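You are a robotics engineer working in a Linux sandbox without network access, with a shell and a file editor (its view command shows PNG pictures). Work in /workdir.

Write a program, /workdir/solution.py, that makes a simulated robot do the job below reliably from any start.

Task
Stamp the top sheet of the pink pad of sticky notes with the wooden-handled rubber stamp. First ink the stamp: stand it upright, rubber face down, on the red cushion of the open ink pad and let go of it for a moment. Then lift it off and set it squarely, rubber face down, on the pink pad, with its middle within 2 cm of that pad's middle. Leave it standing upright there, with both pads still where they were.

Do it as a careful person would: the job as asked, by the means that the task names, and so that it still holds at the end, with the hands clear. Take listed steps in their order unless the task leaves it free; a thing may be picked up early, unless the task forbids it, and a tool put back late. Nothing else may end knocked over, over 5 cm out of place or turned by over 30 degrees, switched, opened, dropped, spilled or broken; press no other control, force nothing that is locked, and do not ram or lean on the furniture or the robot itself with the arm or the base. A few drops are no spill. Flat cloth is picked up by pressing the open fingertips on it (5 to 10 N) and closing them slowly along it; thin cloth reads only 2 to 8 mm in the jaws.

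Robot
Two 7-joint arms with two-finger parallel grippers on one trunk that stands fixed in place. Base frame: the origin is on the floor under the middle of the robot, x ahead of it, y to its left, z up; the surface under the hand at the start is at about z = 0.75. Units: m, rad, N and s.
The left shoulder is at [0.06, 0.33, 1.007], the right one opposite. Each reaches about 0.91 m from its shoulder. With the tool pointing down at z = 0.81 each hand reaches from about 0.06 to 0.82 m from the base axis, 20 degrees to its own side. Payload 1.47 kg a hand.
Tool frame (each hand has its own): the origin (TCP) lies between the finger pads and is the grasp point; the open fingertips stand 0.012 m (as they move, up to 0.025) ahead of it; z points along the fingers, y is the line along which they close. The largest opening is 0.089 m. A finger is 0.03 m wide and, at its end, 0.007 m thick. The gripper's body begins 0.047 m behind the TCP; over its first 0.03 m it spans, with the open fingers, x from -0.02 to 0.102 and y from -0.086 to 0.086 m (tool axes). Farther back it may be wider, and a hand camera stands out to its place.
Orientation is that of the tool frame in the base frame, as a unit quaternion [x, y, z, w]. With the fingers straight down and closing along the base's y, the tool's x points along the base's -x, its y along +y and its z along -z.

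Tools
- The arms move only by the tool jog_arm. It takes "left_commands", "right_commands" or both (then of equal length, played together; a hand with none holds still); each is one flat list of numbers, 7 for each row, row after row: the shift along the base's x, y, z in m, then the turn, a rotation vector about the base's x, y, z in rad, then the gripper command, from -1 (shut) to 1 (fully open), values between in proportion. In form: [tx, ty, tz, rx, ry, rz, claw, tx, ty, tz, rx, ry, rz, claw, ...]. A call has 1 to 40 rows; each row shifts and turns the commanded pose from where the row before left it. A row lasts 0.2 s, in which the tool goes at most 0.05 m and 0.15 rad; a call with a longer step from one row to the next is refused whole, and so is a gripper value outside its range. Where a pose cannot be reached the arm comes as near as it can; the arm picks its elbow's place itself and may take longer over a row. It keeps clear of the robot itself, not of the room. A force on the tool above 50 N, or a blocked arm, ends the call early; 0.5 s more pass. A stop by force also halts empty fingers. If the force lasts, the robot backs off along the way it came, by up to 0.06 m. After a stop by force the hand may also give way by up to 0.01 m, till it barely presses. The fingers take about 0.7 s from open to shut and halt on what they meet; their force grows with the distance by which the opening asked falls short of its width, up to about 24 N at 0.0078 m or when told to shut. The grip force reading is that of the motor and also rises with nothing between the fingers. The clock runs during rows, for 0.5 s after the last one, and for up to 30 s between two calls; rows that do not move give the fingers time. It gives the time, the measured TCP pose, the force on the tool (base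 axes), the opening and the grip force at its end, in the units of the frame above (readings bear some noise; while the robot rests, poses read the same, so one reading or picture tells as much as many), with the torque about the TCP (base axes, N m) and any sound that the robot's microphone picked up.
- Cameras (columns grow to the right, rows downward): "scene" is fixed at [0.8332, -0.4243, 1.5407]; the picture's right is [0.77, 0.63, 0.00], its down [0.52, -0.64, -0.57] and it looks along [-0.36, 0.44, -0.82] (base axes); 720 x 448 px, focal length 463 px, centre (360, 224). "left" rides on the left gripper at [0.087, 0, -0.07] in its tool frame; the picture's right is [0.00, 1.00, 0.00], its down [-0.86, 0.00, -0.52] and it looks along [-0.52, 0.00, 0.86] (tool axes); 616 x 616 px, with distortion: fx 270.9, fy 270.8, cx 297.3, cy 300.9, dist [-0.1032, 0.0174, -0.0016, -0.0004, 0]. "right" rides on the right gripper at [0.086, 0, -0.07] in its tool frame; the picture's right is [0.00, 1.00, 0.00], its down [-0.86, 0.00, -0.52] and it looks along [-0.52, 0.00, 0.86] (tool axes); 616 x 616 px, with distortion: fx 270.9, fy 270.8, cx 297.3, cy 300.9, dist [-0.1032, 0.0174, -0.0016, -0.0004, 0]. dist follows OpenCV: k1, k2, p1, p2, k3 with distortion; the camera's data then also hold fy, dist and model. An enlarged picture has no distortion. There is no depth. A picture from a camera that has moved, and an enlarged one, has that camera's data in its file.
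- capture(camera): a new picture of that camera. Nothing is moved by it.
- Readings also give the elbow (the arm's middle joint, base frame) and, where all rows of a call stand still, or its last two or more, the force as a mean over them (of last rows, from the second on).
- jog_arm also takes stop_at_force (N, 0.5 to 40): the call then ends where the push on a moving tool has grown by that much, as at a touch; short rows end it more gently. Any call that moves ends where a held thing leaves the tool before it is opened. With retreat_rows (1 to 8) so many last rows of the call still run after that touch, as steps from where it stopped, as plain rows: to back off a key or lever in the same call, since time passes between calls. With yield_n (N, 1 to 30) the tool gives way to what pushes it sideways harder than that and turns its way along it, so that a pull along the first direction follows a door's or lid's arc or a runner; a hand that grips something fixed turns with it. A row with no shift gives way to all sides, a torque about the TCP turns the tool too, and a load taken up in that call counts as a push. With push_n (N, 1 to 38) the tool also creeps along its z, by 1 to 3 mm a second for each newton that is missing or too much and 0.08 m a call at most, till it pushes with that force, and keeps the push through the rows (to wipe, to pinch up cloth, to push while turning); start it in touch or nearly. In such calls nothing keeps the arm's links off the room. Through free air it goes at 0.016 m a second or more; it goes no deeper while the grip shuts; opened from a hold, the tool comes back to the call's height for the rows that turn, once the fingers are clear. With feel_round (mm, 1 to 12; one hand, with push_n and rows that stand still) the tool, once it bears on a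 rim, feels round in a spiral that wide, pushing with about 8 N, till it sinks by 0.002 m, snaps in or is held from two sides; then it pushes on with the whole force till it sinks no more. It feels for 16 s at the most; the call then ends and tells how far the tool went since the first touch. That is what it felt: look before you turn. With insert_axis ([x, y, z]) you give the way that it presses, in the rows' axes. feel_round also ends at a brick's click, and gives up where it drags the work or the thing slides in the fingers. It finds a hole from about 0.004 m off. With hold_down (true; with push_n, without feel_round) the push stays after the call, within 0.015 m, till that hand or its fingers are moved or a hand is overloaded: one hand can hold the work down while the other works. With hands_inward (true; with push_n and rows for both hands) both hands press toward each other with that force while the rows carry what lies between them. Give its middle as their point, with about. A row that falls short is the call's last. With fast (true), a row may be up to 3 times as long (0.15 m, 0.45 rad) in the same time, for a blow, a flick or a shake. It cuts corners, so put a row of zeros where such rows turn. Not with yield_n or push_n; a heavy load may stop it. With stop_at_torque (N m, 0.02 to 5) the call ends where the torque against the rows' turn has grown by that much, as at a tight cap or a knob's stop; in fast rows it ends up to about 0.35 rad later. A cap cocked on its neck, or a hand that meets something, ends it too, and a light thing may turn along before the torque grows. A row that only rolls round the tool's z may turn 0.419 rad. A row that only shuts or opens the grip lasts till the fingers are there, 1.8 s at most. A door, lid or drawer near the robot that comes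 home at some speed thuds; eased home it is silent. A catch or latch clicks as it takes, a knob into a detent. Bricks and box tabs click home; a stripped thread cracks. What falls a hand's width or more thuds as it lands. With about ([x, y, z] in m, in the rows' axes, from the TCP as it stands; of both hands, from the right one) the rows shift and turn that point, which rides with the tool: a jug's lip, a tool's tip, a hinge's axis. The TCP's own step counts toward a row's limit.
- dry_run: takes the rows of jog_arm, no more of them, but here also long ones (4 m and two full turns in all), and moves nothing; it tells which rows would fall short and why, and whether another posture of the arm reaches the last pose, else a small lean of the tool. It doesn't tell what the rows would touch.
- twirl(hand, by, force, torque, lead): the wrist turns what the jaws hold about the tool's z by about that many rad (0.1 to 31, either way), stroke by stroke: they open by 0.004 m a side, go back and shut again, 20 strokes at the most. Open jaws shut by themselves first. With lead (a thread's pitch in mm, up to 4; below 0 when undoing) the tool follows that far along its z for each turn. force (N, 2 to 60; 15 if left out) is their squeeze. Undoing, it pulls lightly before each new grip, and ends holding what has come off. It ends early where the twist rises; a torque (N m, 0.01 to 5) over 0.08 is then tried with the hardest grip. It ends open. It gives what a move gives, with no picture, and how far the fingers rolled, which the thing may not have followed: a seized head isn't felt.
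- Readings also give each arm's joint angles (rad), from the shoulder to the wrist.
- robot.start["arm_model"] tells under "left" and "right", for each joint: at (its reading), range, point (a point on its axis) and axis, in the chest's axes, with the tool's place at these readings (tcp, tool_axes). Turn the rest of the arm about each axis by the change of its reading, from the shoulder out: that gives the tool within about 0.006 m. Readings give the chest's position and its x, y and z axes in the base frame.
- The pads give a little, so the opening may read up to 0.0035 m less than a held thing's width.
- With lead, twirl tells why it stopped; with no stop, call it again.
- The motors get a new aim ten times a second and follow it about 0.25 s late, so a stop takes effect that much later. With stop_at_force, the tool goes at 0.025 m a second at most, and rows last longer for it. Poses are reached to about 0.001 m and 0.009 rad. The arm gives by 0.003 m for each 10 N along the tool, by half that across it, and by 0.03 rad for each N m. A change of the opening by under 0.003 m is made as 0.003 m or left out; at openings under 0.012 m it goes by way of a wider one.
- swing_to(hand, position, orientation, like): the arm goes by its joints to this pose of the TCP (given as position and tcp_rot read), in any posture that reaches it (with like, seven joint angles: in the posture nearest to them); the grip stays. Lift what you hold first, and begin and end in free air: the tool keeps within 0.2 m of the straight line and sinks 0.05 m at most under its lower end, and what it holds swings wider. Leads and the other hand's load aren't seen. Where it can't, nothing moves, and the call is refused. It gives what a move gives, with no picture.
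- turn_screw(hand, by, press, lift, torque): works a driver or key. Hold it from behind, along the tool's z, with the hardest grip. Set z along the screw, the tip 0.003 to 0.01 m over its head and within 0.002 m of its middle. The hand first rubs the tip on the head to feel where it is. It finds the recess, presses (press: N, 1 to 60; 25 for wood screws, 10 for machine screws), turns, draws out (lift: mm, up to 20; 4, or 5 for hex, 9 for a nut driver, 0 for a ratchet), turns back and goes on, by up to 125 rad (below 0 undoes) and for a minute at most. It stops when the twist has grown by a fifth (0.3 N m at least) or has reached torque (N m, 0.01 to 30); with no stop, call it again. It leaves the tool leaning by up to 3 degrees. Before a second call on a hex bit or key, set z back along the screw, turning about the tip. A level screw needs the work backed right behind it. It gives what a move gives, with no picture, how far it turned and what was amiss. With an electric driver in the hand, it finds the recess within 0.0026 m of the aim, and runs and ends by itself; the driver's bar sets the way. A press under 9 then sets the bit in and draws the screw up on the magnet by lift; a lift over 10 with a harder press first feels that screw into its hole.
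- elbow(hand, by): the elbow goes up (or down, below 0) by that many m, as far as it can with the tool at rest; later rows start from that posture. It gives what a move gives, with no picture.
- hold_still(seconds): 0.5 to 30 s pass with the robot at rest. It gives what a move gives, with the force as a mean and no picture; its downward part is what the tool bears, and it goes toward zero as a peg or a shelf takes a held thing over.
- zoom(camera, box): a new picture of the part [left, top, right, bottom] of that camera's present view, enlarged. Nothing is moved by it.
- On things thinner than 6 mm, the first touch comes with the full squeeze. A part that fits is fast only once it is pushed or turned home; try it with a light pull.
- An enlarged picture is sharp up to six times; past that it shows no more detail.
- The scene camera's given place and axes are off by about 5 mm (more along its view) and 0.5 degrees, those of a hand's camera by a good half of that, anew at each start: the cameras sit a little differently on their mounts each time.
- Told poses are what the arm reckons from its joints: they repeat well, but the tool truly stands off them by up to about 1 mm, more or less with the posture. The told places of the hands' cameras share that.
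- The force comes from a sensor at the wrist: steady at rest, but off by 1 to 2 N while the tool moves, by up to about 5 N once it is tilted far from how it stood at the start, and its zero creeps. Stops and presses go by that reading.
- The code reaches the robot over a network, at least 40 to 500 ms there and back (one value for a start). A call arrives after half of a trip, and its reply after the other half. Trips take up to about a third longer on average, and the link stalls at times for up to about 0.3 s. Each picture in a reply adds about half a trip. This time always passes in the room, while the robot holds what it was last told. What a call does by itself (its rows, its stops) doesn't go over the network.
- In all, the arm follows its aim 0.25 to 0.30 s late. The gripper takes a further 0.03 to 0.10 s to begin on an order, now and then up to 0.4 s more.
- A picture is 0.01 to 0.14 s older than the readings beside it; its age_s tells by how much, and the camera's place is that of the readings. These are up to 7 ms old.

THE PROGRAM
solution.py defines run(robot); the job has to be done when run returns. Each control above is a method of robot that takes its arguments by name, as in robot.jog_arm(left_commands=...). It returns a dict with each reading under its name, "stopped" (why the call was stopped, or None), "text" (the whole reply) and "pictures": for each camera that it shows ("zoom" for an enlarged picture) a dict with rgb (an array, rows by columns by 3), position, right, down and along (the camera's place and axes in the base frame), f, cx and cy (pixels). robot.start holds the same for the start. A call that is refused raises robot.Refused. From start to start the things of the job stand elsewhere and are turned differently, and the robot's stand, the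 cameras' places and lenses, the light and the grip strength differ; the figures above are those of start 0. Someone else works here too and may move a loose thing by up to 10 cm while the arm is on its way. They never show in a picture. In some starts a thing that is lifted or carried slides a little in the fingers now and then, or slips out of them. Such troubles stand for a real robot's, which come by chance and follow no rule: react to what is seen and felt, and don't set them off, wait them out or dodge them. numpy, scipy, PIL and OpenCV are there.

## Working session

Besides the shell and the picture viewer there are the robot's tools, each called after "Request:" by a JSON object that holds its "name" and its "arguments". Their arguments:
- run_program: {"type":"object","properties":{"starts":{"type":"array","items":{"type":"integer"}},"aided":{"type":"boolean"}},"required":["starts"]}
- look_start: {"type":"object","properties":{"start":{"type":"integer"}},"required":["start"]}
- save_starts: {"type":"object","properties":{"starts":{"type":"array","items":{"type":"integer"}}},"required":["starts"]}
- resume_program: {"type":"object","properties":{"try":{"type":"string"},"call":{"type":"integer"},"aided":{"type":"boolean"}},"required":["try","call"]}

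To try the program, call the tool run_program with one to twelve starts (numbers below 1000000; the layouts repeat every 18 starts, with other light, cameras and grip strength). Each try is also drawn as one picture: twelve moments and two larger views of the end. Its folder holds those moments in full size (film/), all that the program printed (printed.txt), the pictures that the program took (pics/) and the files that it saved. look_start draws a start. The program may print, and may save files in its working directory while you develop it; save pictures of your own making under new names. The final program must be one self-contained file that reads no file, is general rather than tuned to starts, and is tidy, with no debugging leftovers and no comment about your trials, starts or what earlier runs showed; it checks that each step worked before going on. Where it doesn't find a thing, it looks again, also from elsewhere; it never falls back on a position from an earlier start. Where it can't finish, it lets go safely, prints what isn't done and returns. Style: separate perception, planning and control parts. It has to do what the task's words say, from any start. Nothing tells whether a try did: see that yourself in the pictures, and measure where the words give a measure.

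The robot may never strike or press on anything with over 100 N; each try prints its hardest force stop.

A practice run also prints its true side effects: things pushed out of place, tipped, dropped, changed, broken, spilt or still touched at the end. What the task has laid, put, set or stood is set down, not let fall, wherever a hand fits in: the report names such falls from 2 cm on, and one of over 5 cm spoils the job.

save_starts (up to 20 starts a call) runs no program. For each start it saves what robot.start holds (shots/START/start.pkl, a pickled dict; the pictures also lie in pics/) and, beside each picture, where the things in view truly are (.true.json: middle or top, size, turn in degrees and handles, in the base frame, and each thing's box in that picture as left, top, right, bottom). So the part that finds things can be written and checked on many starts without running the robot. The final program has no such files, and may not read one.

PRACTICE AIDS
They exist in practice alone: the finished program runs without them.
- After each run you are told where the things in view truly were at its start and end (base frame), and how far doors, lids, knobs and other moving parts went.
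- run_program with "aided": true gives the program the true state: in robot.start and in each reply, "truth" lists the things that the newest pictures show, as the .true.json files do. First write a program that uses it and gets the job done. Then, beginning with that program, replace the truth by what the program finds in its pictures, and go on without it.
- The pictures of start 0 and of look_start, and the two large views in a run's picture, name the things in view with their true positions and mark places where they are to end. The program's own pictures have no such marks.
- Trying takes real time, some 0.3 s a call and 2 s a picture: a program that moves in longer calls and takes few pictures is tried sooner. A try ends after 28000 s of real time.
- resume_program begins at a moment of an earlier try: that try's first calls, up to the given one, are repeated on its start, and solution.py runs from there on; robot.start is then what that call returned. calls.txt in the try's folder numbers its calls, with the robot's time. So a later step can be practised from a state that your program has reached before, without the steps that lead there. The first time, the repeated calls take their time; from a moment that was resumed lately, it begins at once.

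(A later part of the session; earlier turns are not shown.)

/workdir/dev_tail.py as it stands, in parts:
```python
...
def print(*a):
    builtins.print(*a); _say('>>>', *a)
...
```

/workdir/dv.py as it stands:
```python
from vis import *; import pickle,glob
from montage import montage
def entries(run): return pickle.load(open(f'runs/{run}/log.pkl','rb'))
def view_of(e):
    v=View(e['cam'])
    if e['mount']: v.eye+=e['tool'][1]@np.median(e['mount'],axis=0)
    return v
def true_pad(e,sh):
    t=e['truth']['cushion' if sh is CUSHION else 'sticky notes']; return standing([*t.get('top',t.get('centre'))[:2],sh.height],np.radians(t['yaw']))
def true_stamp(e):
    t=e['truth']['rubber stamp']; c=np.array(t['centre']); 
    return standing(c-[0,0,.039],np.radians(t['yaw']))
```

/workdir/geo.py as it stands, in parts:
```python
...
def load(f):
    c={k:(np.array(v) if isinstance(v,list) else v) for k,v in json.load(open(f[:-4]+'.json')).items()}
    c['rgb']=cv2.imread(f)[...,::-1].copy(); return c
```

```bash
cd /workdir; cat src/e_job.py; cat dev_crowd.py; cat brief.sh lg.sh; ls runs | tail -30
```

```text
# ---------------------------------------------------------------- the job

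PADS = (CUSHION, NOTES)
ATTEMPTS = 12
MOVED_BY = 0.13  # how far from its last place a thing is looked for first
PARKED = {"left": Pose(np.array([0.31, 0.40, 1.06]), tool_rotation(-0.9)),
          "right": Pose(np.array([0.31, -0.40, 1.06]), tool_rotation(0.9))}
LOOKOUTS = [("right", 0.50, -0.42, 0.6), ("left", 0.50, 0.14, -1.2), ("right", 0.52, -0.15, -0.8),
            ("right", 0.50, -0.10, 3.2)]  # hand, x, y and heading


class Unfinished(Exception):
    """The job cannot be carried on."""


class Job:
    def __init__(self, robot):
        self.arms = {side: Arm(robot, side) for side in PARKED}
        self.eyes = Eyes(robot, self.arms)
        self.start_views = self.eyes.all_views(robot.start)
        self.places = {}        # where each thing was last seen
        self.bare_place = None  # where there is room to put a fallen stamp
        self.crowded = False    # whether something is close by the fallen stamp's knob
        self.disturbed = False  # whether the stamp may have fallen over
        self.misses = 0         # how often a search has misled
        self.failed = []        # carries that the arm could not follow
        self.blocked = []       # grasps at which the fingers met something else
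        self.parked = set()
        self.arm = None
        self.carry = None
        self.gripped = None     # the stamp's pose in the tool frame as it was gripped or has swung
        self.held = None        # and as it was last seen

    # ---- finding things

    def rests(self, shape):
        return [upright_rests(shape)] + (fallen_rests() if shape is STAMP and self.disturbed else [])

    def outlooks(self):
        """Sets of views: from where the hands are, with the arms aside, then from over the table."""
        yield self.start_views or self.eyes.all_views()
        self.start_views = None
        for side in self.arms:
            self.park(side)
        yield self.eyes.all_views()
        for side, x, y, heading in LOOKOUTS:
            self.use(side).travel(Pose(np.array([x, y, TRAVEL_Z]), tool_rotation(heading)))
            yield [self.eyes.view(side), self.eyes.view("scene")]

    def find(self, shape):
        """Search the table, from more places each time that a search has misled."""
        views = []
        for count, more in enumerate(self.outlooks()):
            views += more
            if count >= min(self.misses, 3):
                seen = locate(views, shape, self.rests(shape), WORK_AREA)
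                if seen:
                    self.places[shape] = seen.pose
                    return
        raise Unfinished(f"the {shape.name} was not found")

    def forget(self, shape):
        del self.places[shape]
        self.misses += 1

    def spot(self, view, pad, least_score=LEAST_SCORE):
        """Look for a pad near its last place, and note where it is; False if it doesn't show."""
        seen = locate([view], pad, self.rests(pad), around(self.places[pad].position, MOVED_BY))
        if not seen or seen.score < least_score:
            return False
        self.places[pad] = seen.pose
        return True

    def spot_stamp(self, view):
        """Note where the stamp is; False unless it rests as it did, close to its last place."""
        last = self.places[STAMP]
        seen = locate([view], STAMP, [rests_like(STAMP, last)], around(last.position, MOVED_BY))
        if seen:
            self.places[STAMP] = seen.pose
        return bool(seen) and distance(seen.pose.place(KNOB), last.place(KNOB)) < 0.03

    def inspect(self):
        """Look round the stamp's last place from two sides, to see where and how it now rests."""
        place = self.places[STAMP].place(KNOB / 2)
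        arm, views = self.use(self.main_arm().side), []
        viewpoints = arm.reach.viewpoints(place)
        arm.travel(arm.reach.risen(viewpoints[0]))
        for tool in viewpoints:
            with suppress(Setback):
                arm.move(tool)
            views.append(self.eyes.view(arm.side))
            for pad in PADS:
                self.spot(views[-1], pad, CLEAR_SCORE)
        stamp = resting_stamp(views, around(place, MOVED_BY))
        if stamp is None:
            self.forget(STAMP)
            raise Setback("the stamp is not near its last place")
        self.places[STAMP] = stamp
        if stamp.tilt > 0.2:
            self.find_room(views)

    def find_room(self, close_views):
        """Note the barest place for the fallen stamp, and whether its knob is hemmed in where it is."""
        stamp, views = self.places[STAMP], [*close_views, self.eyes.view("scene")]
        place = stamp.place(KNOB / 2)
        between_pads = np.mean([self.places[pad].position for pad in PADS], axis=0)
        self.bare_place = max([place, *grid(*around(between_pads, 0.1), 0.02)],
                              key=lambda p: bareness(views, p, 0.08) - 0.1 * distance(p, place))
        self.crowded = bareness(close_views, stamp.place(KNOB), 0.04) < 0.97 and self.bare_place is not place

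    # ---- choosing and placing the arms

    def park(self, side):
        if side not in self.parked:
            self.arms[side].travel(PARKED[side])
            self.parked.add(side)

    def use(self, side):
        """Make this arm the working one, with the other out of its way."""
        self.start_views = None
        self.park(next(other for other in self.arms if other != side))
        self.parked.discard(side)
        self.arm = self.arms[side]
        return self.arm

    def main_arm(self):
        return min(self.arms.values(), key=lambda arm: max(
            distance(arm.reach.shoulder, place.position) for place in self.places.values()))

    def carries(self, pad):
        """Ways to move the stamp onto the pad, best first, and ways to a better grip on a fallen one."""
        stamp, main = self.places[STAMP], self.main_arm()
        choices = [(knob_grasps, goals_on(pad, self.places[pad]))]
        if stamp.tilt > 0.2:
            choices.append((knob_grasps, goals_standing(self.bare_place)))
        if lies(stamp):
            facing = goals_facing(stamp, self.bare_place, main.reach.shoulder)
            choices.insert(0 if self.crowded else 2, (block_grasps, facing))
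            choices.append((knob_grasps, facing))
        for grasps, goals in choices:
            carries = [carry for side, arm in self.arms.items() for carry in plan_carries(
                side, arm.reach, arm.wind, stamp, grasps, goals, handicap=0.0 if arm is main else 1.5)]
            yield from sorted(carries, key=lambda carry: carry.cost)

    def choose_carry(self, pad):
        """The best carry that an arm can follow; that arm is left ready to begin it."""
        for carry in self.carries(pad):
            if (any(carry.resembles(other) for other in self.failed)
                    or any(carry.grasp.near(other, 0.02, 0.3) for other in self.blocked)):
                continue
            arm = self.use(carry.side)
            if arm.in_posture and arm.pose.near(carry.way[0], 0.2, 0.7) and arm.can_follow(carry.way):
                return carry
            with suppress(Setback):
                arm.travel(arm.reach.ready_pose(carry.grasp))
                if arm.can_follow(carry.way):
                    return carry
            self.failed.append(carry)
        self.forget(pad)
        raise Setback(f"no hand reaches both the stamp and the {pad.name}")

    # ---- moving the stamp

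    def hover_over_stamp(self, pad):
        """Bring a hand to the stamp, and plan the carry anew by what its camera shows from there."""
        self.carry = self.choose_carry(pad)
        for _ in range(5):
            self.arm.move(self.carry.way[0])
            if not self.spot_stamp(self.eyes.view(self.arm.side)):
                raise Setback("the stamp is not where it was seen")
            looked_from, former = self.arm.pose, self.carry
            self.carry = self.choose_carry(pad)
            if looked_from.near(self.carry.way[0], 0.03, 0.4):
                return
            if not self.carry.resembles(former):
                self.failed.append(former)  # so as not to go back and forth between two
        raise Setback("the stamp's place stays unsure")

    def stamp_at_fingers(self):
        """The stamp's pose as the hand sees it just before it grips."""
        stamp = self.places[STAMP]
        seen = fit([self.eyes.view(self.arm.side)], STAMP, stamp)
        if lies(stamp) and seen.score < CLEAR_SCORE:
            return stamp  # its block may hide the rest
        if seen.score < LEAST_SCORE or distance(seen.pose.place(KNOB), stamp.place(KNOB)) > 0.01:
            raise Setback("the stamp is not between the fingers")
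        return seen.pose if seen.support > 0.6 else stamp

    def pick_up(self, pad):
        self.hover_over_stamp(pad)
        arm, grasp, claw = self.arm, self.carry.grasp, claw_round(self.places[STAMP], self.carry.width)
        arm.move(backed_off(grasp))
        arm.grip(claw)
        if arm.move(grasp.shifted(0.03 * UP), grasp, step=0.005, stop_at_force=5):
            self.blocked.append(grasp)
            raise Setback("the fingers met something on their way to the stamp")
        stamp = self.stamp_at_fingers()
        arm.grip(SHUT)
        if not arm.holds(self.carry.width):
            arm.grip(claw)
            self.blocked.append(grasp)
            raise Setback("the fingers missed the stamp")
        held = arm.pose.inverse() @ stamp
        self.gripped = self.held = held.shifted(held.place(KNOB) * [0, -1, 0])  # the jaws centre it
        arm.move(carrying(arm.pose, self.held), step=0.015)

    def check_hold(self):
        """Make sure that the stamp is in the fingers and note how it sits there; gives the view."""
        arm = self.arm
        if not arm.holds(KNOB_WIDTH):
            raise Setback("the stamp has slipped out")
        view = self.eyes.view(arm.side)
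        self.held = arm.pose.inverse() @ held_stamp(view, arm.pose @ self.gripped, arm.pose.axis(1))
        if not self.held.near(self.gripped, 0.02, 0.25):
            self.gripped = self.held
        return view

    def release_pose(self, pad):
        arm, goals = self.arm, goals_on(pad, self.places[pad])
        for release in plan_releases(arm.reach, arm.pose, arm.wind, self.held, goals):
            if arm.pose.near(release, 0.05, 0.1) or arm.can_follow([carrying(release, self.held), release]):
                return release
        raise Setback(f"the {pad.name} is out of reach with this grip")

    def carry_over(self, tool):
        self.arm.move(carrying(self.arm.pose, self.held), carrying(tool, self.held), step=0.025, turn=0.1)

    def hover_over(self, pad):
        """Bring the stamp over the pad, following the pad if it has been moved; gives the release pose."""
        release = self.release_pose(pad)
        for _ in range(5):
            self.carry_over(release)
            if not self.spot(self.check_hold(), pad):
                seen = locate(self.eyes.all_views(), pad, self.rests(pad), WORK_AREA)
                if not seen:
                    self.forget(pad)
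                    raise Setback(f"the {pad.name} is not where it was seen")
                self.places[pad] = seen.pose
            release = self.release_pose(pad)
            if self.arm.pose.near(carrying(release, self.held), 0.02, 0.2):
                self.carry_over(release)
                return release
        raise Setback(f"the place of the {pad.name} stays unsure")

    def put_on(self, pad):
        """Set the held stamp down on the pad, and let go once the pad bears it."""
        for _ in range(3):
            release = self.hover_over(pad)
            # The first descent ends above the table, in case the pad has gone meanwhile.
            for overrun in (0.007, 0.02):
                bears = self.arm.touch_down(release.shifted(-overrun * UP))
                self.spot(self.check_hold(), pad, CLEAR_SCORE)
                if not stands_on(pad, self.places[pad], self.arm.pose @ self.held):
                    break
                if bears:
                    self.let_go()
                    stamp = self.places[STAMP]
                    self.places[STAMP] = standing([*stamp.position[:2], pad.height], stamp.yaw)
                    return
        raise Setback(f"the stamp would not settle on the {pad.name}")

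    def let_go(self):
        self.places[STAMP] = self.arm.pose @ self.held
        self.arm.grip(claw_round(self.places[STAMP], self.carry.width))
        with suppress(Setback):
            self.arm.move(backed_off(self.arm.pose), step=0.02)

    def check_standing(self, pad):
        view = self.eyes.view(self.arm.side)
        self.spot(view, pad)
        if not (self.spot_stamp(view) and stands_on(pad, self.places[pad], self.places[STAMP])):
            raise Setback(f"the stamp does not stand in the middle of the {pad.name}")

    def put_aside(self, tool):
        """Lower the held stamp onto whatever is under this tool pose, and let go."""
        arm = self.arm
        with suppress(Setback):
            self.carry_over(tool)
        if arm.holds_something:
            with suppress(Setback):
                arm.touch_down(arm.pose.shifted((TABLE_Z + 0.01 - arm.pose.position[2]) * UP))
        if arm.holds_something:
            self.let_go()

    def free_hand(self):
        """Put a held stamp back where it was taken from, and take the hand up and open it."""
        arm = self.arm
        if arm is None:
            return
        if arm.holds_something:
            self.put_aside(self.carry.grasp)
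        if arm.claw == SHUT:
            self.places[STAMP] = arm.pose @ self.held  # about where it slipped out
        arm.rise()
        arm.grip(OPEN)

    def stand_stamp_on(self, pad):
        self.disturbed, self.misses, self.failed, self.blocked = False, 0, [], []
        for _ in range(ATTEMPTS):
            try:
                for shape in (*PADS, STAMP):
                    if shape not in self.places:
                        self.find(shape)
                if self.disturbed:
                    self.inspect()
                self.pick_up(pad)
                if not stands_on(pad, self.places[pad], self.carry.release @ self.carry.held):
                    self.put_aside(self.carry.release)
                    raise Setback("the fallen stamp needs another grip")
                self.put_on(pad)
                self.check_standing(pad)
                return
            except Setback as setback:
                print(f"Trying again: {setback}")
                if self.carry and not self.arm.in_posture:
                    self.failed.append(self.carry)
                self.disturbed = True
            finally:
                self.free_hand()
        raise Unfinished(f"{ATTEMPTS} attempts failed")


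def claw_round(stamp, width):
    """How wide the fingers are round this width: narrow if the stamp lies, as they are then low."""
    return AJAR if lies(stamp) and width < 0.04 else OPEN


def stands_on(pad, pad_pose, stamp):
    """Whether the stamp is upright in the middle of the pad, with its edges along the pad's."""
    return (distance(stamp.position, pad_pose.position) < 0.012 and stamp.tilt < 0.2
            and abs(wrap(stamp.yaw - pad_pose.yaw, pad.period)) < 0.2)


def run(robot):
    job = Job(robot)
    for index, pad in enumerate(PADS):
        try:
            job.stand_stamp_on(pad)
        except (Unfinished, robot.Refused) as reason:
            left = " or the ".join(pad.name for pad in PADS[index:])
            print(f"Not done: the stamp was not stood on the {left}, as {reason}.")
            break
    else:
        print("Done: the inked stamp stands on the pink pad.")

# dev: let the stamp fall over first, to practise righting it
_stand = Job.stand_stamp_on
def _topple(self, pad):
    if pad is CUSHION: self.rng = np.random.default_rng(int(self.eyes.robot.start['pictures']['scene']['rgb'].sum()) + SEED); self.which = PADS[int(self.rng.random() < .6)]
    rng = self.rng
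    if pad is self.which:
        for s in (*PADS, STAMP):
            if s not in self.places: self.find(s)
        st = self.places[STAMP]; F = fallen_rests(); pads = {p: self.places[p] for p in PADS}
        plans = lambda lie: sorted((c for side, arm in self.arms.items() for c in plan_carries(side, arm.reach, arm.wind, self.places[STAMP], knob_grasps, [lie], 0 if arm is self.main_arm() else 2)), key=lambda c: c.cost)
        for _ in range(200):
            u = rng.choice([rng.random(), .85, .9, .2]); at = st.position * (1 - u) + pads[pad].position * u + rng.normal(0, .015, 3)
            lie = F[int(rng.random() < FAMILY1)][rng.integers(32)]
            lie = lie.turned(about(np.cross(lie.axis(2), UP), .2), lie.position)
            lie = lie.shifted((at - lie.place(KNOB / 2)) * [1, 1, 0] + 0.025 * UP)
            thing = _T.get(rng.choice(['marker pen', 'marker pen', 'ink pad', 'ink pad', 'sticky notes']))
            if not thing: continue
            half = np.array(thing['size'][:2]) / 2; frame = standing(thing['centre'], np.radians(thing['yaw'])); k = rng.integers(2) if thing['name'] != 'marker pen' else 1
            q = rng.uniform(-1, 1, 2) * half; q[k] = rng.choice([-1, 1]) * (half[k] + (0.019 if thing['name'] == 'marker pen' else rng.choice([.018, .018, -.01, -.03])))
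            lie = lie.shifted((frame.place([*q, 0]) - lie.place(KNOB)) * [1, 1, 0])
            if thing['name'] == 'marker pen' and np.abs(frame.inverse().place(lie.place(STAMP.parts[0]))[:, 1] * 1).min() < .014: continue
            if thing['name'] == 'marker pen' and frame.inverse().place(lie.position)[1] * q[1] < 0: continue
            if plans(lie) and plans(lie)[0].cost < 2.5: side = plans(lie)[0].side; break
        self.carries = lambda pad: [c for c in plans(lie) if c.side == side]
        try:
            self.pick_up(pad); self.carry_over(self.carry.release); self.arm.move(self.carry.release, step=0.005, stop_at_force=3); self.arm.grip(OPEN); self.places[STAMP] = lie
        except (Setback, Unfinished) as e: print('laying', e)
        self.free_hand(); del self.carries; _say('=========== LAID')
        def pick(p):
            del self.pick_up; self.carry = None; raise Setback('laid')
        self.pick_up = pick
    _stand(self, pad)
Job.stand_stamp_on = _topple
FAMILY1 = 0.2; SEED = 2
sh lg.sh $1 1 900 | sed -n '/LAID/,$p' | grep -E "resting|plan|>>>|STOP|capture .* (pick_up|inspect)|REFUSED|short" | awk '/capture .* inspect/{c++; if(c%2==0) next} /plan/{if(p) next} {p=/plan/; print}' | sed 's/ERR \[[^]]*\] [-0-9]* //; s/(right hand): the force on the tool changed.*//; s/  */ /g' | head -${2:-60}
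# lg.sh run from to : compact log
sed -e "s/'TRUE stamp', /T/; s/<stand_stamp_on//; s/, /,/g; s/ j \[[^]]*\]//; s/every row is in reach/ok/; s/stopped in row//; s/,'cush'.*//; s/ t [0-9.]* / /; s/<_topple//" runs/$1/log.txt | grep -v "est prior" | grep -v " dry .* ok" | sed -n "$2,$3p" | cut -c1-150
016_start213
016_start214
016_start215
016_start216
016_start217
016_start218
016_start219
017_start220
017_start221
017_start222
017_start223
017_start224
017_start225
017_start226
017_start227
018_start228
018_start229
018_start230
018_start231
018_start232
018_start233
019_start228
020_start234
020_start235
020_start236
020_start237
020_start238
020_start239
020_start240
020_start241
```

```bash
cd /workdir; sh brief.sh 020_start240 40; echo ======; sh brief.sh 020_start234 40; echo ======; sh brief.sh 020_start236 40; cat dev_tail.py | head -80
```

```text
>>> Trying again: laid
19 capture right inspect (T[0.704,0.669,0.016],-155.0,89,[0.695,0.689,0.016]
 est none resting
>>> Trying again: the stamp is not near its last place
32 capture right inspect (T[0.704,0.669,0.016],-155.0,89,[0.695,0.689,0.016]
 est resting stamp [0.932,-0.325,0.751] yaw 89 tilt 9 knob err [227,-1012,796] true tilt 89 score 0.37
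 plan right w31 crowded 0 heading 180 lean -45->-36 wind -0.01->-1.08 slack 0.013 0.111 cost 3.71
>>> Trying again: the stamp is not where it was seen
41 capture right inspect (T[0.704,0.669,0.016],-155.0,89,[0.695,0.689,0.016]
 est resting stamp [0.932,-0.334,0.751] yaw 90 tilt 9 knob err [227,-1025,795] true tilt 89 score 0.37
 plan right w31 crowded 0 heading -170 lean -45->-36 wind 0.18->-0.91 slack 0.011 0.125 cost 3.78
>>> Trying again: the stamp is not where it was seen
50 capture right inspect (T[0.704,0.669,0.016],-155.0,89,[0.695,0.689,0.016]
 est none resting
>>> Trying again: the stamp is not near its last place
66 capture right inspect (T[0.704,0.669,0.016],-155.0,89,[0.695,0.689,0.016]
 est resting stamp [0.931,-0.323,0.754] yaw 91 tilt 12 knob err [225,-1006,798] true tilt 89 score 0.37
 plan right w31 crowded 0 heading 180 lean -45->-35 wind -0.02->-1.11 slack 0.015 0.121 cost 3.63
>>> Trying again: the stamp is not where it was seen
76 capture right inspect (T[0.704,0.669,0.016],-155.0,89,[0.695,0.689,0.016]
 est resting stamp [0.93,-0.321,0.758] yaw 90 tilt 8 knob err [227,-1013,802] true tilt 89 score 0.34
>>> Trying again: no hand reaches both the stamp and the ink cushion
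97 capture right inspect (T[0.704,0.669,0.016],-155.0,89,[0.695,0.689,0.016]
 est resting stamp [0.931,-0.313,0.754] yaw 91 tilt 12 knob err [226,-1010,798] true tilt 89 score 0.37
 plan right w31 crowded 0 heading 180 lean -45->-35 wind -0.01->-1.12 slack 0.015 0.076 cost 3.65
>>> Trying again: the stamp is not where it was seen
107 capture right inspect (T[0.704,0.669,0.016],-155.0,89,[0.695,0.689,0.016]
 est resting stamp [0.931,-0.338,0.751] yaw 89 tilt 8 knob err [228,-1028,795] true tilt 89 score 0.35
>>> Trying again: no hand reaches both the stamp and the ink cushion
128 capture right inspect (T[0.704,0.669,0.016],-155.0,89,[0.695,0.689,0.016]
 est resting stamp [0.932,-0.325,0.751] yaw 89 tilt 11 knob err [226,-1015,795] true tilt 89 score 0.37
 plan right w31 crowded 0 heading 180 lean -45->-34 wind -0.00->-1.12 slack 0.014 0.100 cost 3.62
>>> Trying again: the stamp is not where it was seen
137 capture right inspect (T[0.704,0.669,0.016],-155.0,89,[0.695,0.689,0.016]
 est resting stamp [0.931,-0.329,0.751] yaw 90 tilt 8 knob err [228,-1015,796] true tilt 89 score 0.34
>>> Trying again: no hand reaches both the stamp and the ink cushion
158 capture right inspect (T[0.704,0.669,0.016],-155.0,89,[0.695,0.689,0.016]
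 est resting stamp [0.931,-0.336,0.752] yaw 89 tilt 9 knob err [228,-1020,797] true tilt 89 score 0.35
>>> Trying again: no hand reaches both the stamp and the ink cushion
>>> Not done: the stamp was not stood on the ink cushion or the pink pad,as 12 attempts failed.
======
>>> Trying again: laid
41 capture right inspect (T[0.646,0.172,0.768],15.0,98,[0.639,0.193,0.765]
 est resting stamp [0.654,0.135,0.773] yaw 134 tilt 97 knob err [-3,0,1] true tilt 98 score 0.75
 plan left w60 crowded 1 heading 110 lean 0->-0 wind -0.92->1.33 slack 0.104 0.052 cost 3.91
>>> Trying again: the fingers missed the stamp
61 capture right inspect (T[0.646,0.172,0.768],15.0,98,[0.639,0.193,0.765]
 est resting stamp [0.654,0.136,0.773] yaw 131 tilt 96 knob err [-3,1,1] true tilt 98 score 0.72
 plan left w60 crowded 1 heading -80 lean 0->0 wind 2.05->-1.73 slack 0.104 0.057 cost 3.95
79 jog_a l put_aside [0.662,0.036,0.785] open 0.0672 27.8 F [-0.3,0.1,1.1] STOP 20 (left hand): the force on the tool changed by as much as was asked
>>> Trying again: the fallen stamp needs another grip
87 capture right inspect (T[0.65,0.011,0.766],154.0,89,[0.64,-0.009,0.766]
 est resting stamp [0.667,0.046,0.765] yaw 129 tilt 89 knob err [-1,0,0] true tilt 89 score 0.67
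 plan right w31 crowded 0 heading -130 lean -65->24 wind 0.37->1.65 slack 0.213 0.048 cost 1.12
107 jog_a r put_on [0.761,-0.133,0.833] open 0.0307 28.0 F [-1.6,-1.1,0.5] STOP 8 
>>> Done: the inked stamp stands on the pink pad.
======
>>> Trying again: laid
50 capture right inspect (T[0.358,-0.106,0.769],-12.0,100,[0.355,-0.128,0.765]
 est resting stamp [0.363,-0.066,0.774] yaw 99 tilt 95 knob err [-1,1,3] true tilt 100 score 0.51
 plan right w60 crowded 1 heading -100 lean 0->0 wind 0.69->0.40 slack 0.328 0.217 cost 2.24
>>> Trying again: the fingers missed the stamp
68 capture right inspect (T[0.358,-0.106,0.769],-11.0,100,[0.355,-0.128,0.765]
 est resting stamp [0.36,-0.07,0.772] yaw 142 tilt 96 knob err [-2,-2,0] true tilt 100 score 0.55
 plan right w60 crowded 1 heading 90 lean 0->0 wind -2.27->-2.57 slack 0.333 0.218 cost 1.16
84 jog_a r put_aside [0.512,-0.1,0.788] open 0.0673 27.0 F [0.1,-0.2,-0.6] STOP 20 
>>> Trying again: the fallen stamp needs another grip
91 capture right inspect (T[0.492,-0.126,0.766],-33.0,89,[0.479,-0.144,0.766]
 est resting stamp [0.512,-0.093,0.767] yaw 91 tilt 92 knob err [-1,0,-1] true tilt 89 score 0.69
 plan right w31 crowded 0 heading -120 lean -65->27 wind 0.64->1.01 slack 0.383 0.094 cost 0.73
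>>> Trying again: the stamp is not where it was seen
103 capture right inspect (T[0.431,-0.191,0.766],-33.0,89,[0.419,-0.209,0.766]
 est resting stamp [0.451,-0.159,0.768] yaw -116 tilt 89 knob err [-2,-1,3] true tilt 89 score 0.57
 plan right w31 crowded 0 heading -120 lean -65->24 wind 0.74->1.17 slack 0.436 0.119 cost 0.66
123 jog_a r put_on [0.598,-0.269,0.834] open 0.0311 28.3 F [0.3,0.1,-0.5] STOP 9 
>>> Done: the inked stamp stands on the pink pad.


# ================= development logging only
import builtins, pickle, sys as _sys, time as _time
_log = open('log.txt', 'w'); _LOG = []; _T = {}; _J = []
def _say(*a): builtins.print(*a, file=_log, flush=True)
def print(*a):
    builtins.print(*a); _say('>>>', *a)
def _truth(r):
    for t in r.get('truth', []):
        _T['cushion' if 'top' in t and t['name'] == 'ink pad' else t['name']] = t
def _who():
    f = _sys._getframe(2); names = []
    while f:
        if isinstance(f.f_locals.get('self'), Job) and f.f_code.co_name != 'w': names.append(f.f_code.co_name)
        f = f.f_back
    return '<'.join(names[:2])
class _Proxy:
    def __init__(s, robot): s.r = robot; s.start = robot.start; s.Refused = robot.Refused; s.n = 0; _truth(robot.start)
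    def __getattr__(s, name):
        def call(**k):
            who = _who()
            try: r = getattr(s.r, name)(**k)
            except s.Refused as e:
                s.n += 1; _say(s.n, name, who, 'REFUSED', str(e)[:300]); raise
            s.n += 1; _truth(r)
            side = k.get('hand') or next((x[:-9] for x in k if x.endswith('_commands')), None)
            if name == 'capture':
                a = _J[0].arms.get(k['camera'])
                _LOG.append(dict(tag=who, n=s.n, camera=k['camera'], cam=r['pictures'][k['camera']], truth={k: dict(v) for k, v in _T.items()}, tool=a and (a.pose.position, a.pose.rotation, a.claw),
                                 held=_J[0].gripped and (_J[0].gripped.position, _J[0].gripped.rotation), mount=a and list(_J[0].eyes.mount_errors[a.side])))
                st = _T.get('rubber stamp')
                _say(s.n, 'capture', k['camera'], who, st and ('TRUE stamp', st['centre'], st['yaw'], st['tilt'], st['handles'][0], 'cush', _T['cushion']['top'][:2], _T['cushion']['yaw'], 'notes', _T['sticky notes']['centre'][:2], _T['sticky notes']['yaw']))
            elif name == 'dry_run': _say(s.n, 'dry', who, r['text'][:200].replace('\n', ' '))
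            elif side: _say(s.n, name[:5], side[0], who, 't', r['time'], np.round(r[side + '_position'], 3).tolist(), 'j', np.round(r[side + '_joint angles'], 2).tolist(), 'open', r[side + '_opening'], r[side + '_finger_force'], 'F', r[side + '_contact_force'], 'STOP ' + r['stopped'][:90] if r['stopped'] else '', *[l for l in r['text'].split('\n') if 'sound' in l.lower() or 'heard' in l.lower()])
            return r
        return call
def _est(name, shape, pose):
    t = _T.get({'stamp': 'rubber stamp', 'ink cushion': 'cushion', 'pink pad': 'sticky notes'}[shape.name])
    line = f'      est {name} {shape.name} {pose.position.round(3).tolist()} yaw {np.degrees(pose.yaw):.0f} tilt {np.degrees(pose.tilt):.0f}'
    if t:
        e = (pose.place([0, 0, 0.039]) - t['centre'] if shape is STAMP else np.append(pose.position[:2] - t.get('top', t.get('centre'))[:2], 0)) * 1000
        line += f' ERR {e.round(0).astype(int).tolist()} {np.degrees(wrap(pose.yaw - np.radians(t["yaw"]), min(shape.period, np.pi))):.0f}'
    return line
_locate, _held_stamp, _choose = locate, held_stamp, Job.choose_carry
def locate(views, shape, families, area):
    s = _locate(views, shape, families, area)
    _say(_est('locate%d' % len(views), shape, s.pose) + ' score %.2f/%.2f' % (s.score, s.support) if s else '      est none ' + shape.name); return s
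_resting = resting_stamp
def resting_stamp(views, area):
    s = _resting(views, area)
    t = _T.get('rubber stamp')
    _say(_est('resting', STAMP, s) + ' knob err %s true tilt %s score %.2f' % (((s.place(KNOB) - t['handles'][0]) * 1000).round().astype(int).tolist(), t['tilt'], judge(views, STAMP, s).score) if s else '      est none resting'); return s
def held_stamp(view, expected, axis):
    s = _held_stamp(view, expected, axis)
    _say(_est('prior', STAMP, expected)); _say(_est('held', STAMP, s)); return s
def w(self, pad):
    c = _choose(self, pad); r = self.arm.reach
    _say('      plan', c.side, 'w%.0f crowded %d ' % (c.width*1000, self.crowded), 'heading %.0f lean %.0f->%.0f wind %.2f->%.2f slack %.3f %.3f cost %.2f' % (np.degrees(c.grasp.yaw), np.degrees(c.grasp.lean), np.degrees(c.release.lean), r.wind(c.grasp), r.wind(c.release), r.slack(c.grasp), r.slack(c.release), c.cost)); return c
Job.choose_carry = w
_init, _run = Job.__init__, run
def _new_init(self, robot):
    _J.append(self); _init(self, robot)
Job.__init__ = _new_init
def _before(robot): pass
def run(robot):
    t0 = _time.process_time()
    try:
        p = _Proxy(robot); _before(p); _run(p)
    finally:
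        _say('cpu', round(_time.process_time() - t0, 1)); pickle.dump(_LOG, open('log.pkl', 'wb'))
```

```bash
cd /workdir; sh lg.sh 020_start240 1 40; echo; sh lg.sh 020_start234 1 900 | sed -n '/LAID/,$p' | head -60; ls runs/020_start240
```

```text
      est locate3 ink cushion [0.603,0.08,0.764] yaw 64 tilt 0 ERR [6,1,0] 0 score 0.96/0.99
      est locate3 pink pad [0.695,-0.417,0.76] yaw 65 tilt 0 ERR [-2,-2,0] 0 score 1.00/1.00
      est locate3 stamp [0.63,-0.054,0.75] yaw -82 tilt 0 ERR [4,3,0] 3 score 0.95/0.96
1 swing l park<use [0.309,0.4,1.06] open 0.0888 0.1 F [0.4,0.1,-0.1] 
2 swing r choose_carry<hover_over_stamp [0.556,-0.091,0.97] open 0.0888 0.1 F [0.1,-0.1,0.2] 
      plan right w31 crowded 0  heading -140 lean -65->12 wind 0.25->-2.60 slack 0.247 0.101 cost 1.05
4 jog_a r hover_over_stamp<pick_up [0.573,-0.103,0.846] open 0.0888 0.0 F [-0.3,-1.4,-0.2] 
5 capture right hover_over_stamp<pick_up (T[0.626,-0.057,0.789],-85.0,0,[0.626,-0.057,0.811]
      est locate1 stamp [0.626,-0.058,0.75] yaw -85 tilt 0 ERR [0,-1,0] -0 score 0.73/0.85
      plan right w31 crowded 0  heading -140 lean -65->11 wind 0.25->-2.59 slack 0.252 0.104 cost 0.72
7 jog_a r pick_up [0.568,-0.107,0.846] open 0.0888 0.0 F [-0.5,-1.4,-0.5] 
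8 jog_a r pick_up [0.624,-0.06,0.811] open 0.0888 0.0 F [-0.3,-1.7,-0.4] 
9 capture right stamp_at_fingers<pick_up (T[0.626,-0.057,0.789],-85.0,0,[0.626,-0.057,0.811]
10 jog_a r pick_up [0.624,-0.06,0.812] open 0.0314 27.1 F [-0.4,-1.8,0.0] 
11 jog_a r pick_up [0.623,-0.06,0.855] open 0.0314 26.7 F [-0.2,-1.4,-1.1] 
12 jog_a r carry_over [0.581,0.162,0.86] open 0.0314 26.5 F [-0.3,-0.1,-1.0] 
13 jog_a r carry_over [0.58,0.168,0.86] open 0.0314 26.8 F [-0.3,-0.7,-0.3] 
14 jog_a r _topple [0.58,0.168,0.806] open 0.0314 27.2 F [-0.3,-0.1,-0.4] 
15 jog_a r _topple [0.58,0.168,0.806] open 0.0888 0.1 F [-0.2,-0.3,0.2]  heard: thud,thud
16 jog_a r free_hand [0.58,0.167,0.97] open 0.0888 0.1 F [-0.3,-0.4,0.2] 
=========== LAID
>>> Trying again: laid
17 swing r inspect [0.488,0.177,0.97] open 0.0888 0.1 F [-0.2,-0.6,-0.4] 
18 jog_a r inspect [0.489,0.177,0.901] open 0.0888 0.2 F [0.0,-0.4,-0.5] 
19 capture right inspect (T[0.704,0.669,0.016],-155.0,89,[0.695,0.689,0.016]
      est locate1 ink cushion [0.596,0.08,0.764] yaw 63 tilt 0 ERR [-1,1,0] -1 score 0.88/0.75
      est none pink pad
20 jog_a r inspect [0.573,0.091,0.898] open 0.0888 0.1 F [0.1,-1.0,-0.5] 
21 capture right inspect (T[0.704,0.669,0.016],-155.0,89,[0.695,0.689,0.016]
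      est locate1 ink cushion [0.597,0.079,0.764] yaw 65 tilt 0 ERR [0,0,0] 1 score 0.93/0.79
      est none pink pad
      est none resting
>>> Trying again: the stamp is not near its last place
22 jog_a r free_hand [0.572,0.091,0.97] open 0.0888 0.1 F [0.0,-0.7,-0.6] 
23 capture scene outlooks<find (T[0.704,0.669,0.016],-155.0,89,[0.695,0.689,0.016]
24 capture left outlooks<find (T[0.704,0.669,0.016],-155.0,89,[0.695,0.689,0.016]
25 capture right outlooks<find (T[0.704,0.669,0.016],-155.0,89,[0.695,0.689,0.016]
26 swing r park<outlooks [0.31,-0.401,1.06] open 0.0888 0.1 F [0.3,0.0,-0.1] 
27 capture scene outlooks<find (T[0.704,0.669,0.016],-155.0,89,[0.695,0.689,0.016]
28 capture left outlooks<find (T[0.704,0.669,0.016],-155.0,89,[0.695,0.689,0.016]

=========== LAID
>>> Trying again: laid
38 swing l park<use [0.31,0.4,1.059] open 0.0888 0.0 F [0.5,-0.1,0.5] 
39 swing r inspect [0.539,0.133,0.97] open 0.0883 0.1 F [0.6,-0.8,0.8] 
40 jog_a r inspect [0.538,0.131,0.901] open 0.0888 0.1 F [0.6,-0.6,0.9] 
41 capture right inspect (T[0.646,0.172,0.768],15.0,98,[0.639,0.193,0.765]
      est locate1 ink cushion [0.533,0.098,0.764] yaw 135 tilt 0 ERR [-3,-2,0] 0 score 0.88/0.79
      est none pink pad
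42 jog_a r inspect [0.613,0.041,0.899] open 0.0888 0.0 F [0.5,-0.5,0.5] 
43 capture right inspect (T[0.646,0.172,0.768],15.0,98,[0.639,0.193,0.765]
      est locate1 ink cushion [0.533,0.099,0.764] yaw 135 tilt 0 ERR [-3,-1,0] 0 score 0.79/0.80
      est locate1 pink pad [0.765,-0.144,0.76] yaw 20 tilt 0 ERR [-4,0,0] -0 score 1.00/1.00
      est resting stamp [0.654,0.135,0.773] yaw 134 tilt 97 ERR [-3,0,0] -61 knob err [-3,0,1] true tilt 98 score 0.75
44 capture scene find_room<inspect (T[0.646,0.172,0.768],15.0,98,[0.639,0.193,0.765]
45 jog_a r park<use [0.614,0.039,0.97] open 0.0883 0.0 F [0.5,-0.4,0.4] 
46 swing r park<use [0.31,-0.4,1.06] open 0.0888 0.1 F [-0.2,0.2,0.1] 
47 swing l choose_carry<hover_over_stamp [0.585,0.164,0.97] open 0.0888 0.1 F [0.1,-0.4,0.4] 
      plan left w60 crowded 1  heading 110 lean 0->-0 wind -0.92->1.33 slack 0.104 0.052 cost 3.91
49 jog_a l hover_over_stamp<pick_up [0.651,0.142,0.866] open 0.0888 0.0 F [0.0,-0.4,0.3] 
50 capture left hover_over_stamp<pick_up (T[0.646,0.172,0.768],15.0,98,[0.639,0.193,0.765]
      est locate1 stamp [0.657,0.135,0.773] yaw 135 tilt 97 ERR [-1,0,0] -60 score 0.85/0.82
      plan left w60 crowded 1  heading 110 lean 0->-0 wind -0.92->1.33 slack 0.101 0.052 cost 3.58
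52 jog_a l pick_up [0.655,0.144,0.866] open 0.0888 0.2 F [0.3,-0.4,0.3] 
53 jog_a l pick_up [0.654,0.144,0.786] open 0.0888 0.0 F [0.0,-0.4,0.1] 
54 capture left stamp_at_fingers<pick_up (T[0.646,0.172,0.768],15.0,98,[0.639,0.193,0.765]
55 jog_a l pick_up [0.654,0.143,0.786] open 0.0676 27.9 F [0.2,0.0,0.3] 
56 jog_a l pick_up [0.654,0.143,0.786] open 0.0888 0.0 F [0.4,0.1,0.2] 
>>> Trying again: the fingers missed the stamp
57 jog_a l free_hand [0.654,0.144,0.97] open 0.0888 0.0 F [0.3,0.1,0.3] 
58 swing l park<use [0.31,0.4,1.06] open 0.0888 0.2 F [0.3,-0.2,0.2] 
59 swing r inspect [0.542,0.153,0.97] open 0.0888 0.0 F [0.7,-0.2,0.5] 
60 jog_a r inspect [0.541,0.154,0.9] open 0.0888 0.0 F [0.7,-0.3,1.3] 
61 capture right inspect (T[0.646,0.172,0.768],15.0,98,[0.639,0.193,0.765]
      est locate1 ink cushion [0.533,0.099,0.764] yaw 135 tilt 0 ERR [-3,-1,0] 0 score 0.90/0.81
      est none pink pad
62 jog_a r inspect [0.62,0.062,0.9] open 0.0888 0.0 F [0.6,-0.3,0.6] 
63 capture right inspect (T[0.646,0.172,0.768],15.0,98,[0.639,0.193,0.765]
      est locate1 ink cushion [0.533,0.1,0.764] yaw 135 tilt 0 ERR [-3,0,0] 0 score 0.74/0.75
      est locate1 pink pad [0.766,-0.143,0.76] yaw 20 tilt 0 ERR [-3,1,0] 0 score 1.00/1.00
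      est resting stamp [0.654,0.136,0.773] yaw 131 tilt 96 ERR [-3,1,1] -64 knob err [-3,1,1] true tilt 98 score 0.72
64 capture scene find_room<inspect (T[0.646,0.172,0.768],15.0,98,[0.639,0.193,0.765]
65 jog_a r park<use [0.62,0.061,0.969] open 0.0883 0.1 F [0.8,-0.4,0.4] 
66 swing r park<use [0.31,-0.4,1.06] open 0.0888 0.0 F [-0.4,-0.2,-0.1] 
67 swing l choose_carry<hover_over_stamp [0.584,0.166,0.97] open 0.0888 0.0 F [0.2,-0.1,0.2] 
      plan left w60 crowded 1  heading -80 lean 0->0 wind 2.05->-1.73 slack 0.104 0.057 cost 3.95
69 jog_a l hover_over_stamp<pick_up [0.651,0.143,0.867] open 0.0888 0.1 F [0.3,0.1,0.1] 
70 capture left hover_over_stamp<pick_up (T[0.646,0.172,0.768],15.0,98,[0.639,0.193,0.765]
      est locate1 stamp [0.656,0.136,0.773] yaw 131 tilt 96 ERR [-1,1,1] -64 score 0.57/0.61
      plan left w60 crowded 1  heading -80 lean 0->0 wind 2.05->-1.73 slack 0.102 0.057 cost 3.95
72 jog_a l pick_up [0.653,0.144,0.865] open 0.0888 0.0 F [0.0,0.0,0.5] 
73 jog_a l pick_up [0.653,0.144,0.785] open 0.0888 0.1 F [0.2,0.2,0.4] 
74 capture left stamp_at_fingers<pick_up (T[0.646,0.172,0.768],15.0,98,[0.639,0.193,0.765]
75 jog_a l pick_up [0.654,0.144,0.786] open 0.0672 28.3 F [0.1,0.0,0.6] 
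76 jog_a l pick_up [0.653,0.144,0.874] open 0.0672 28.2 F [0.1,0.0,-0.3] 
77 jog_a l carry_over<put_aside [0.662,0.04,0.875] open 0.0672 27.7 F [0.4,0.1,0.1] 
78 jog_a l carry_over<put_aside [0.662,0.035,0.875] open 0.0672 27.6 F [0.1,0.0,0.0] 
79 jog_a l put_aside [0.662,0.036,0.785] open 0.0672 27.8 F [-0.3,0.1,1.1] STOP  20 (left hand): the force on the tool changed by as much as was asked
80 jog_a l put_aside [0.662,0.036,0.785] open 0.0672 27.5 F [-0.6,0.4,3.6] 
81 jog_a l let_go<put_aside [0.662,0.036,0.783] open 0.0888 0.1 F [0.0,0.0,0.4] 
82 jog_a l let_go<put_aside [0.662,0.036,0.863] open 0.0888 0.0 F [0.0,-0.1,0.3] 
calls.txt
film
film.png
log.pkl
log.txt
pics
printed.txt
solution.py
```

```bash
cd /workdir; python3 - <<'E'
import pickle
L=pickle.load(open('runs/020_start234/log.pkl','rb'))
for e in L:
    if e['n'] in (5,54,74): print(e['n'], e['truth']['rubber stamp'])
E
cat t21.py; python3 t21.py 020_start234:54 020_start234:74 020_start234:70 020_start240:19
```

```text
5 {'name': 'rubber stamp', 'centre': [0.581, -0.066, 0.789], 'size': [0.062, 0.032, 0.078], 'yaw': -85.0, 'tilt': 0, 'foot_top_z': [0.75, 0.828], 'handles': [[0.581, -0.066, 0.811]]}
54 {'name': 'rubber stamp', 'centre': [0.646, 0.172, 0.768], 'size': [0.062, 0.032, 0.078], 'yaw': 15.0, 'tilt': 98, 'foot_top_z': [0.741, 0.796], 'handles': [[0.639, 0.193, 0.765]]}
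74 {'name': 'rubber stamp', 'centre': [0.646, 0.172, 0.768], 'size': [0.062, 0.032, 0.078], 'yaw': 15.0, 'tilt': 98, 'foot_top_z': [0.741, 0.796], 'handles': [[0.639, 0.193, 0.765]]}
from dv import *; import sys
ims=[];lab=[]
for a in sys.argv[1:]:
    run,n=a.split(':'); e=[e for e in entries(run) if e['n']==int(n)][0]
    ims.append(cv2.resize(e['cam']['rgb'][...,::-1],(400,400),interpolation=cv2.INTER_AREA)); lab.append(a)
montage(ims,'pics/m.png',3,1,lab)
```

View /workdir/pics/m.png

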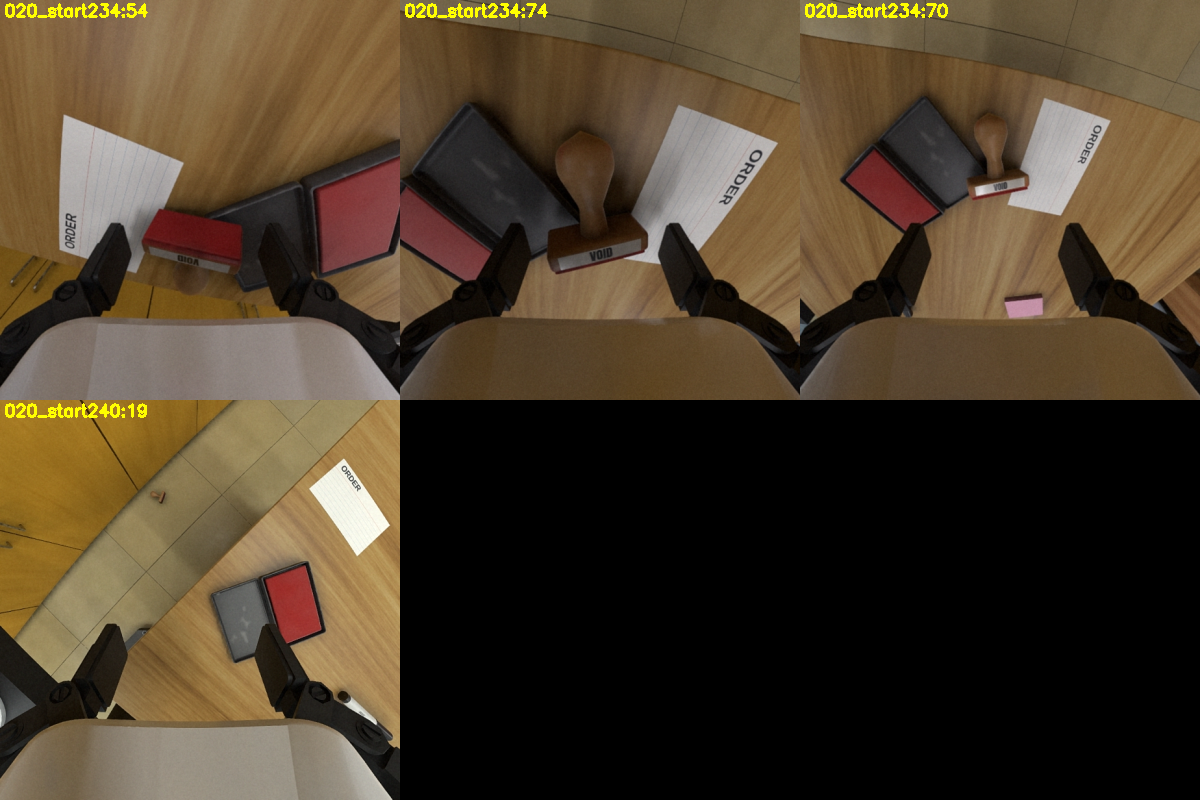

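```bash
cd /workdir; for s in 235 237 238 239 241; do echo "== $s"; sh brief.sh 020_start$s 50; done
```

```text
== 235
>>> Trying again: laid
33 capture right inspect (T[0.543,0.132,0.803],-106.0,0,[0.543,0.132,0.825]
 est resting stamp [0.542,0.131,0.766] yaw 75 tilt 0 knob err [-1,-1,2] true tilt 0 score 0.96
 plan right w31 crowded 0 heading -40 lean 10->10 wind 1.68->1.49 slack 0.057 0.095 cost 0.28
51 jog_a r put_on [0.641,-0.119,0.828] open 0.0307 28.0 F [0.2,-0.2,0.6] STOP 9 
>>> Done: the inked stamp stands on the pink pad.
== 237
>>> Trying again: laid
19 capture right inspect (T[0.572,0.106,0.776],-69.0,88,[0.593,0.113,0.777]
 est resting stamp [0.536,0.094,0.774] yaw -3 tilt 86 knob err [0,2,2] true tilt 88 score 0.70
 plan right w60 crowded 1 heading -160 lean 5->5 wind -0.37->-2.59 slack 0.057 0.062 cost 1.67
33 jog_a r put_aside [0.628,0.048,0.787] open 0.0644 27.7 F [-0.3,0.4,0.4] STOP 19 
>>> Trying again: the fallen stamp needs another grip
40 capture right inspect (T[0.615,0.023,0.766],156.0,89,[0.606,0.003,0.766]
 est resting stamp [0.631,0.058,0.766] yaw 16 tilt 90 knob err [0,0,-1] true tilt 89 score 0.69
46 dry choose_carry<hover_over_stamp right hand would fall short: row 10,11,12 (row 10: the arm is stretched; short by 0.005 m and 0.052 rad; another 
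 plan right w31 crowded 0 heading -130 lean -65->25 wind 0.33->2.75 slack 0.236 0.089 cost 1.85
63 jog_a r put_on [0.611,0.176,0.838] open 0.0304 28.7 F [-1.0,1.2,1.2] STOP 8 
 plan right w31 crowded 0 heading 10 lean 30->30 wind 2.57->1.80 slack 0.057 0.218 cost 1.14
83 jog_a r put_on [0.579,-0.276,0.823] open 0.0308 28.0 F [0.8,-0.4,-1.7] STOP 9 
>>> Done: the inked stamp stands on the pink pad.
== 238
>>> Trying again: laid
39 capture right inspect (T[0.496,-0.028,0.769],-152.0,98,[0.507,-0.047,0.765]
 est resting stamp [0.477,0.004,0.774] yaw -29 tilt 98 knob err [1,-1,0] true tilt 98 score 0.67
 plan right w31 crowded 0 heading -60 lean -65->33 wind 1.55->2.35 slack 0.138 0.286 cost 0.95
59 jog_a r put_on [0.567,-0.447,0.831] open 0.0307 27.0 F [0.2,0.1,0.5] STOP 9 
>>> Trying again: the stamp does not stand in the middle of the pink pad
68 capture right inspect (T[0.574,-0.457,0.799],-136.0,0,[0.574,-0.457,0.821]
 est resting stamp [0.574,-0.457,0.76] yaw 46 tilt 0 knob err [0,0,0] true tilt 0 score 0.86
 plan right w31 crowded 0 heading 170 lean 10->10 wind 0.07->0.04 slack 0.146 0.147 cost 0.01
83 jog_a r put_on [0.571,-0.457,0.824] open 0.0313 27.0 F [0.0,0.0,0.7] STOP 9 
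>>> Done: the inked stamp stands on the pink pad.
== 239
>>> Trying again: laid
39 capture right inspect (T[0.683,-0.017,0.774],-136.0,74,[0.698,-0.032,0.781]
 est resting stamp [0.658,0.007,0.764] yaw -138 tilt 74 knob err [0,-3,0] true tilt 74 score 0.64
 plan right w60 crowded 1 heading -40 lean 10->10 wind 1.94->0.54 slack 0.051 0.088 cost 1.29
55 jog_a r put_aside [0.627,-0.133,0.786] open 0.0632 27.7 F [0.0,-0.5,0.4] STOP 18 
>>> Trying again: the fallen stamp needs another grip
62 capture right inspect (T[0.603,-0.155,0.766],135.0,89,[0.587,-0.171,0.766]
 est resting stamp [0.631,-0.131,0.767] yaw -122 tilt 91 knob err [0,-2,0] true tilt 89 score 0.59
 plan right w31 crowded 0 heading -140 lean -65->26 wind 0.42->1.23 slack 0.317 0.081 cost 0.73
74 jog_a r pick_up [0.579,-0.178,0.782] open 0.0519 0.1 F [-0.3,0.0,0.0] STOP 22 
>>> Trying again: the fingers met something on their way to the stamp
79 capture right inspect (T[0.603,-0.155,0.766],135.0,89,[0.587,-0.171,0.766]
 est resting stamp [0.631,-0.13,0.765] yaw 135 tilt 88 knob err [1,-2,1] true tilt 89 score 0.61
 plan right w31 crowded 0 heading -150 lean -50->38 wind 0.24->1.26 slack 0.318 0.092 cost 1.35
99 jog_a r put_on [0.662,-0.419,0.832] open 0.0304 27.9 F [-0.1,-0.6,-0.1] STOP 9 
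>>> Done: the inked stamp stands on the pink pad.
== 241
>>> Trying again: laid
18 capture right inspect (T[0.358,0.145,0.766],-115.0,89,[0.378,0.135,0.766]
 est resting stamp [0.323,0.163,0.765] yaw 51 tilt 86 knob err [0,3,4] true tilt 89 score 0.53
 plan right w60 crowded 1 heading -20 lean 0->0 wind 1.73->0.56 slack 0.164 0.174 cost 0.96
29 jog_a r pick_up [0.329,0.16,0.792] open 0.0889 0.1 F [-0.1,-0.2,0.9] STOP 17 
>>> Trying again: the fingers met something on their way to the stamp
33 capture right inspect (T[0.341,0.111,0.766],-115.0,89,[0.36,0.102,0.766]
 est resting stamp [0.306,0.129,0.766] yaw -175 tilt 89 knob err [1,3,1] true tilt 89 score 0.55
 plan right w31 crowded 0 heading -30 lean -65->24 wind 1.67->2.28 slack 0.112 0.212 cost 0.85
>>> Trying again: the stamp is not where it was seen
45 capture right inspect (T[0.341,0.111,0.766],-115.0,89,[0.36,0.102,0.766]
 est resting stamp [0.304,0.131,0.766] yaw 163 tilt 90 knob err [0,4,0] true tilt 89 score 0.62
 plan right w31 crowded 0 heading -30 lean -65->25 wind 1.67->2.20 slack 0.112 0.205 cost 0.87
>>> Trying again: the stamp is not where it was seen
57 capture right inspect (T[0.341,0.111,0.766],-115.0,89,[0.36,0.102,0.766]
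 est resting stamp [0.304,0.131,0.766] yaw 19 tilt 88 knob err [0,5,2] true tilt 89 score 0.62
 plan right w31 crowded 0 heading -30 lean -65->23 wind 1.67->2.27 slack 0.112 0.208 cost 0.83
>>> Trying again: the stamp is not where it was seen
69 capture right inspect (T[0.341,0.111,0.766],-115.0,89,[0.36,0.102,0.766]
 est resting stamp [0.304,0.131,0.766] yaw 24 tilt 88 knob err [0,5,3] true tilt 89 score 0.55
 plan right w31 crowded 0 heading -30 lean -65->23 wind 1.67->2.27 slack 0.112 0.208 cost 0.82
>>> Trying again: the stamp is not where it was seen
81 capture right inspect (T[0.341,0.111,0.766],-115.0,89,[0.36,0.102,0.766]
 est resting stamp [0.305,0.131,0.765] yaw -162 tilt 89 knob err [0,4,0] true tilt 89 score 0.60
 plan right w31 crowded 0 heading -30 lean -65->24 wind 1.67->2.25 slack 0.112 0.206 cost 0.85
96 jog_a r pick_up [0.37,0.094,0.864] open 0.0 20.1 F [1.7,1.4,0.2] STOP 6 (right hand): the held thing left the tool; the commanded pose is now the
>>> Trying again: 6 (right hand): the held thing left the tool; the commanded pose is now the measured one
101 capture right inspect (T[0.36,0.08,0.766],-73.0,89,[0.339,0.074,0.766]
 est resting stamp [0.394,0.097,0.768] yaw -134 tilt 87 knob err [-3,4,5] true tilt 89 score 0.54
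 plan right w31 crowded 0 heading -150 lean -65->22 wind -0.46->-0.76 slack 0.369 0.073 cost 0.78
121 jog_a r put_on [0.45,0.134,0.84] open 0.0304 27.6 F [1.4,0.7,0.5] STOP 7 
 plan right w31 crowded 0 heading 110 lean 25->25 wind -2.12->-2.43 slack 0.171 0.060 cost 0.83
142 jog_a r put_on [0.74,-0.033,0.824] open 0.0308 27.6 F [-0.9,0.3,1.0] STOP 8 
>>> Done: the inked stamp stands on the pink pad.
```

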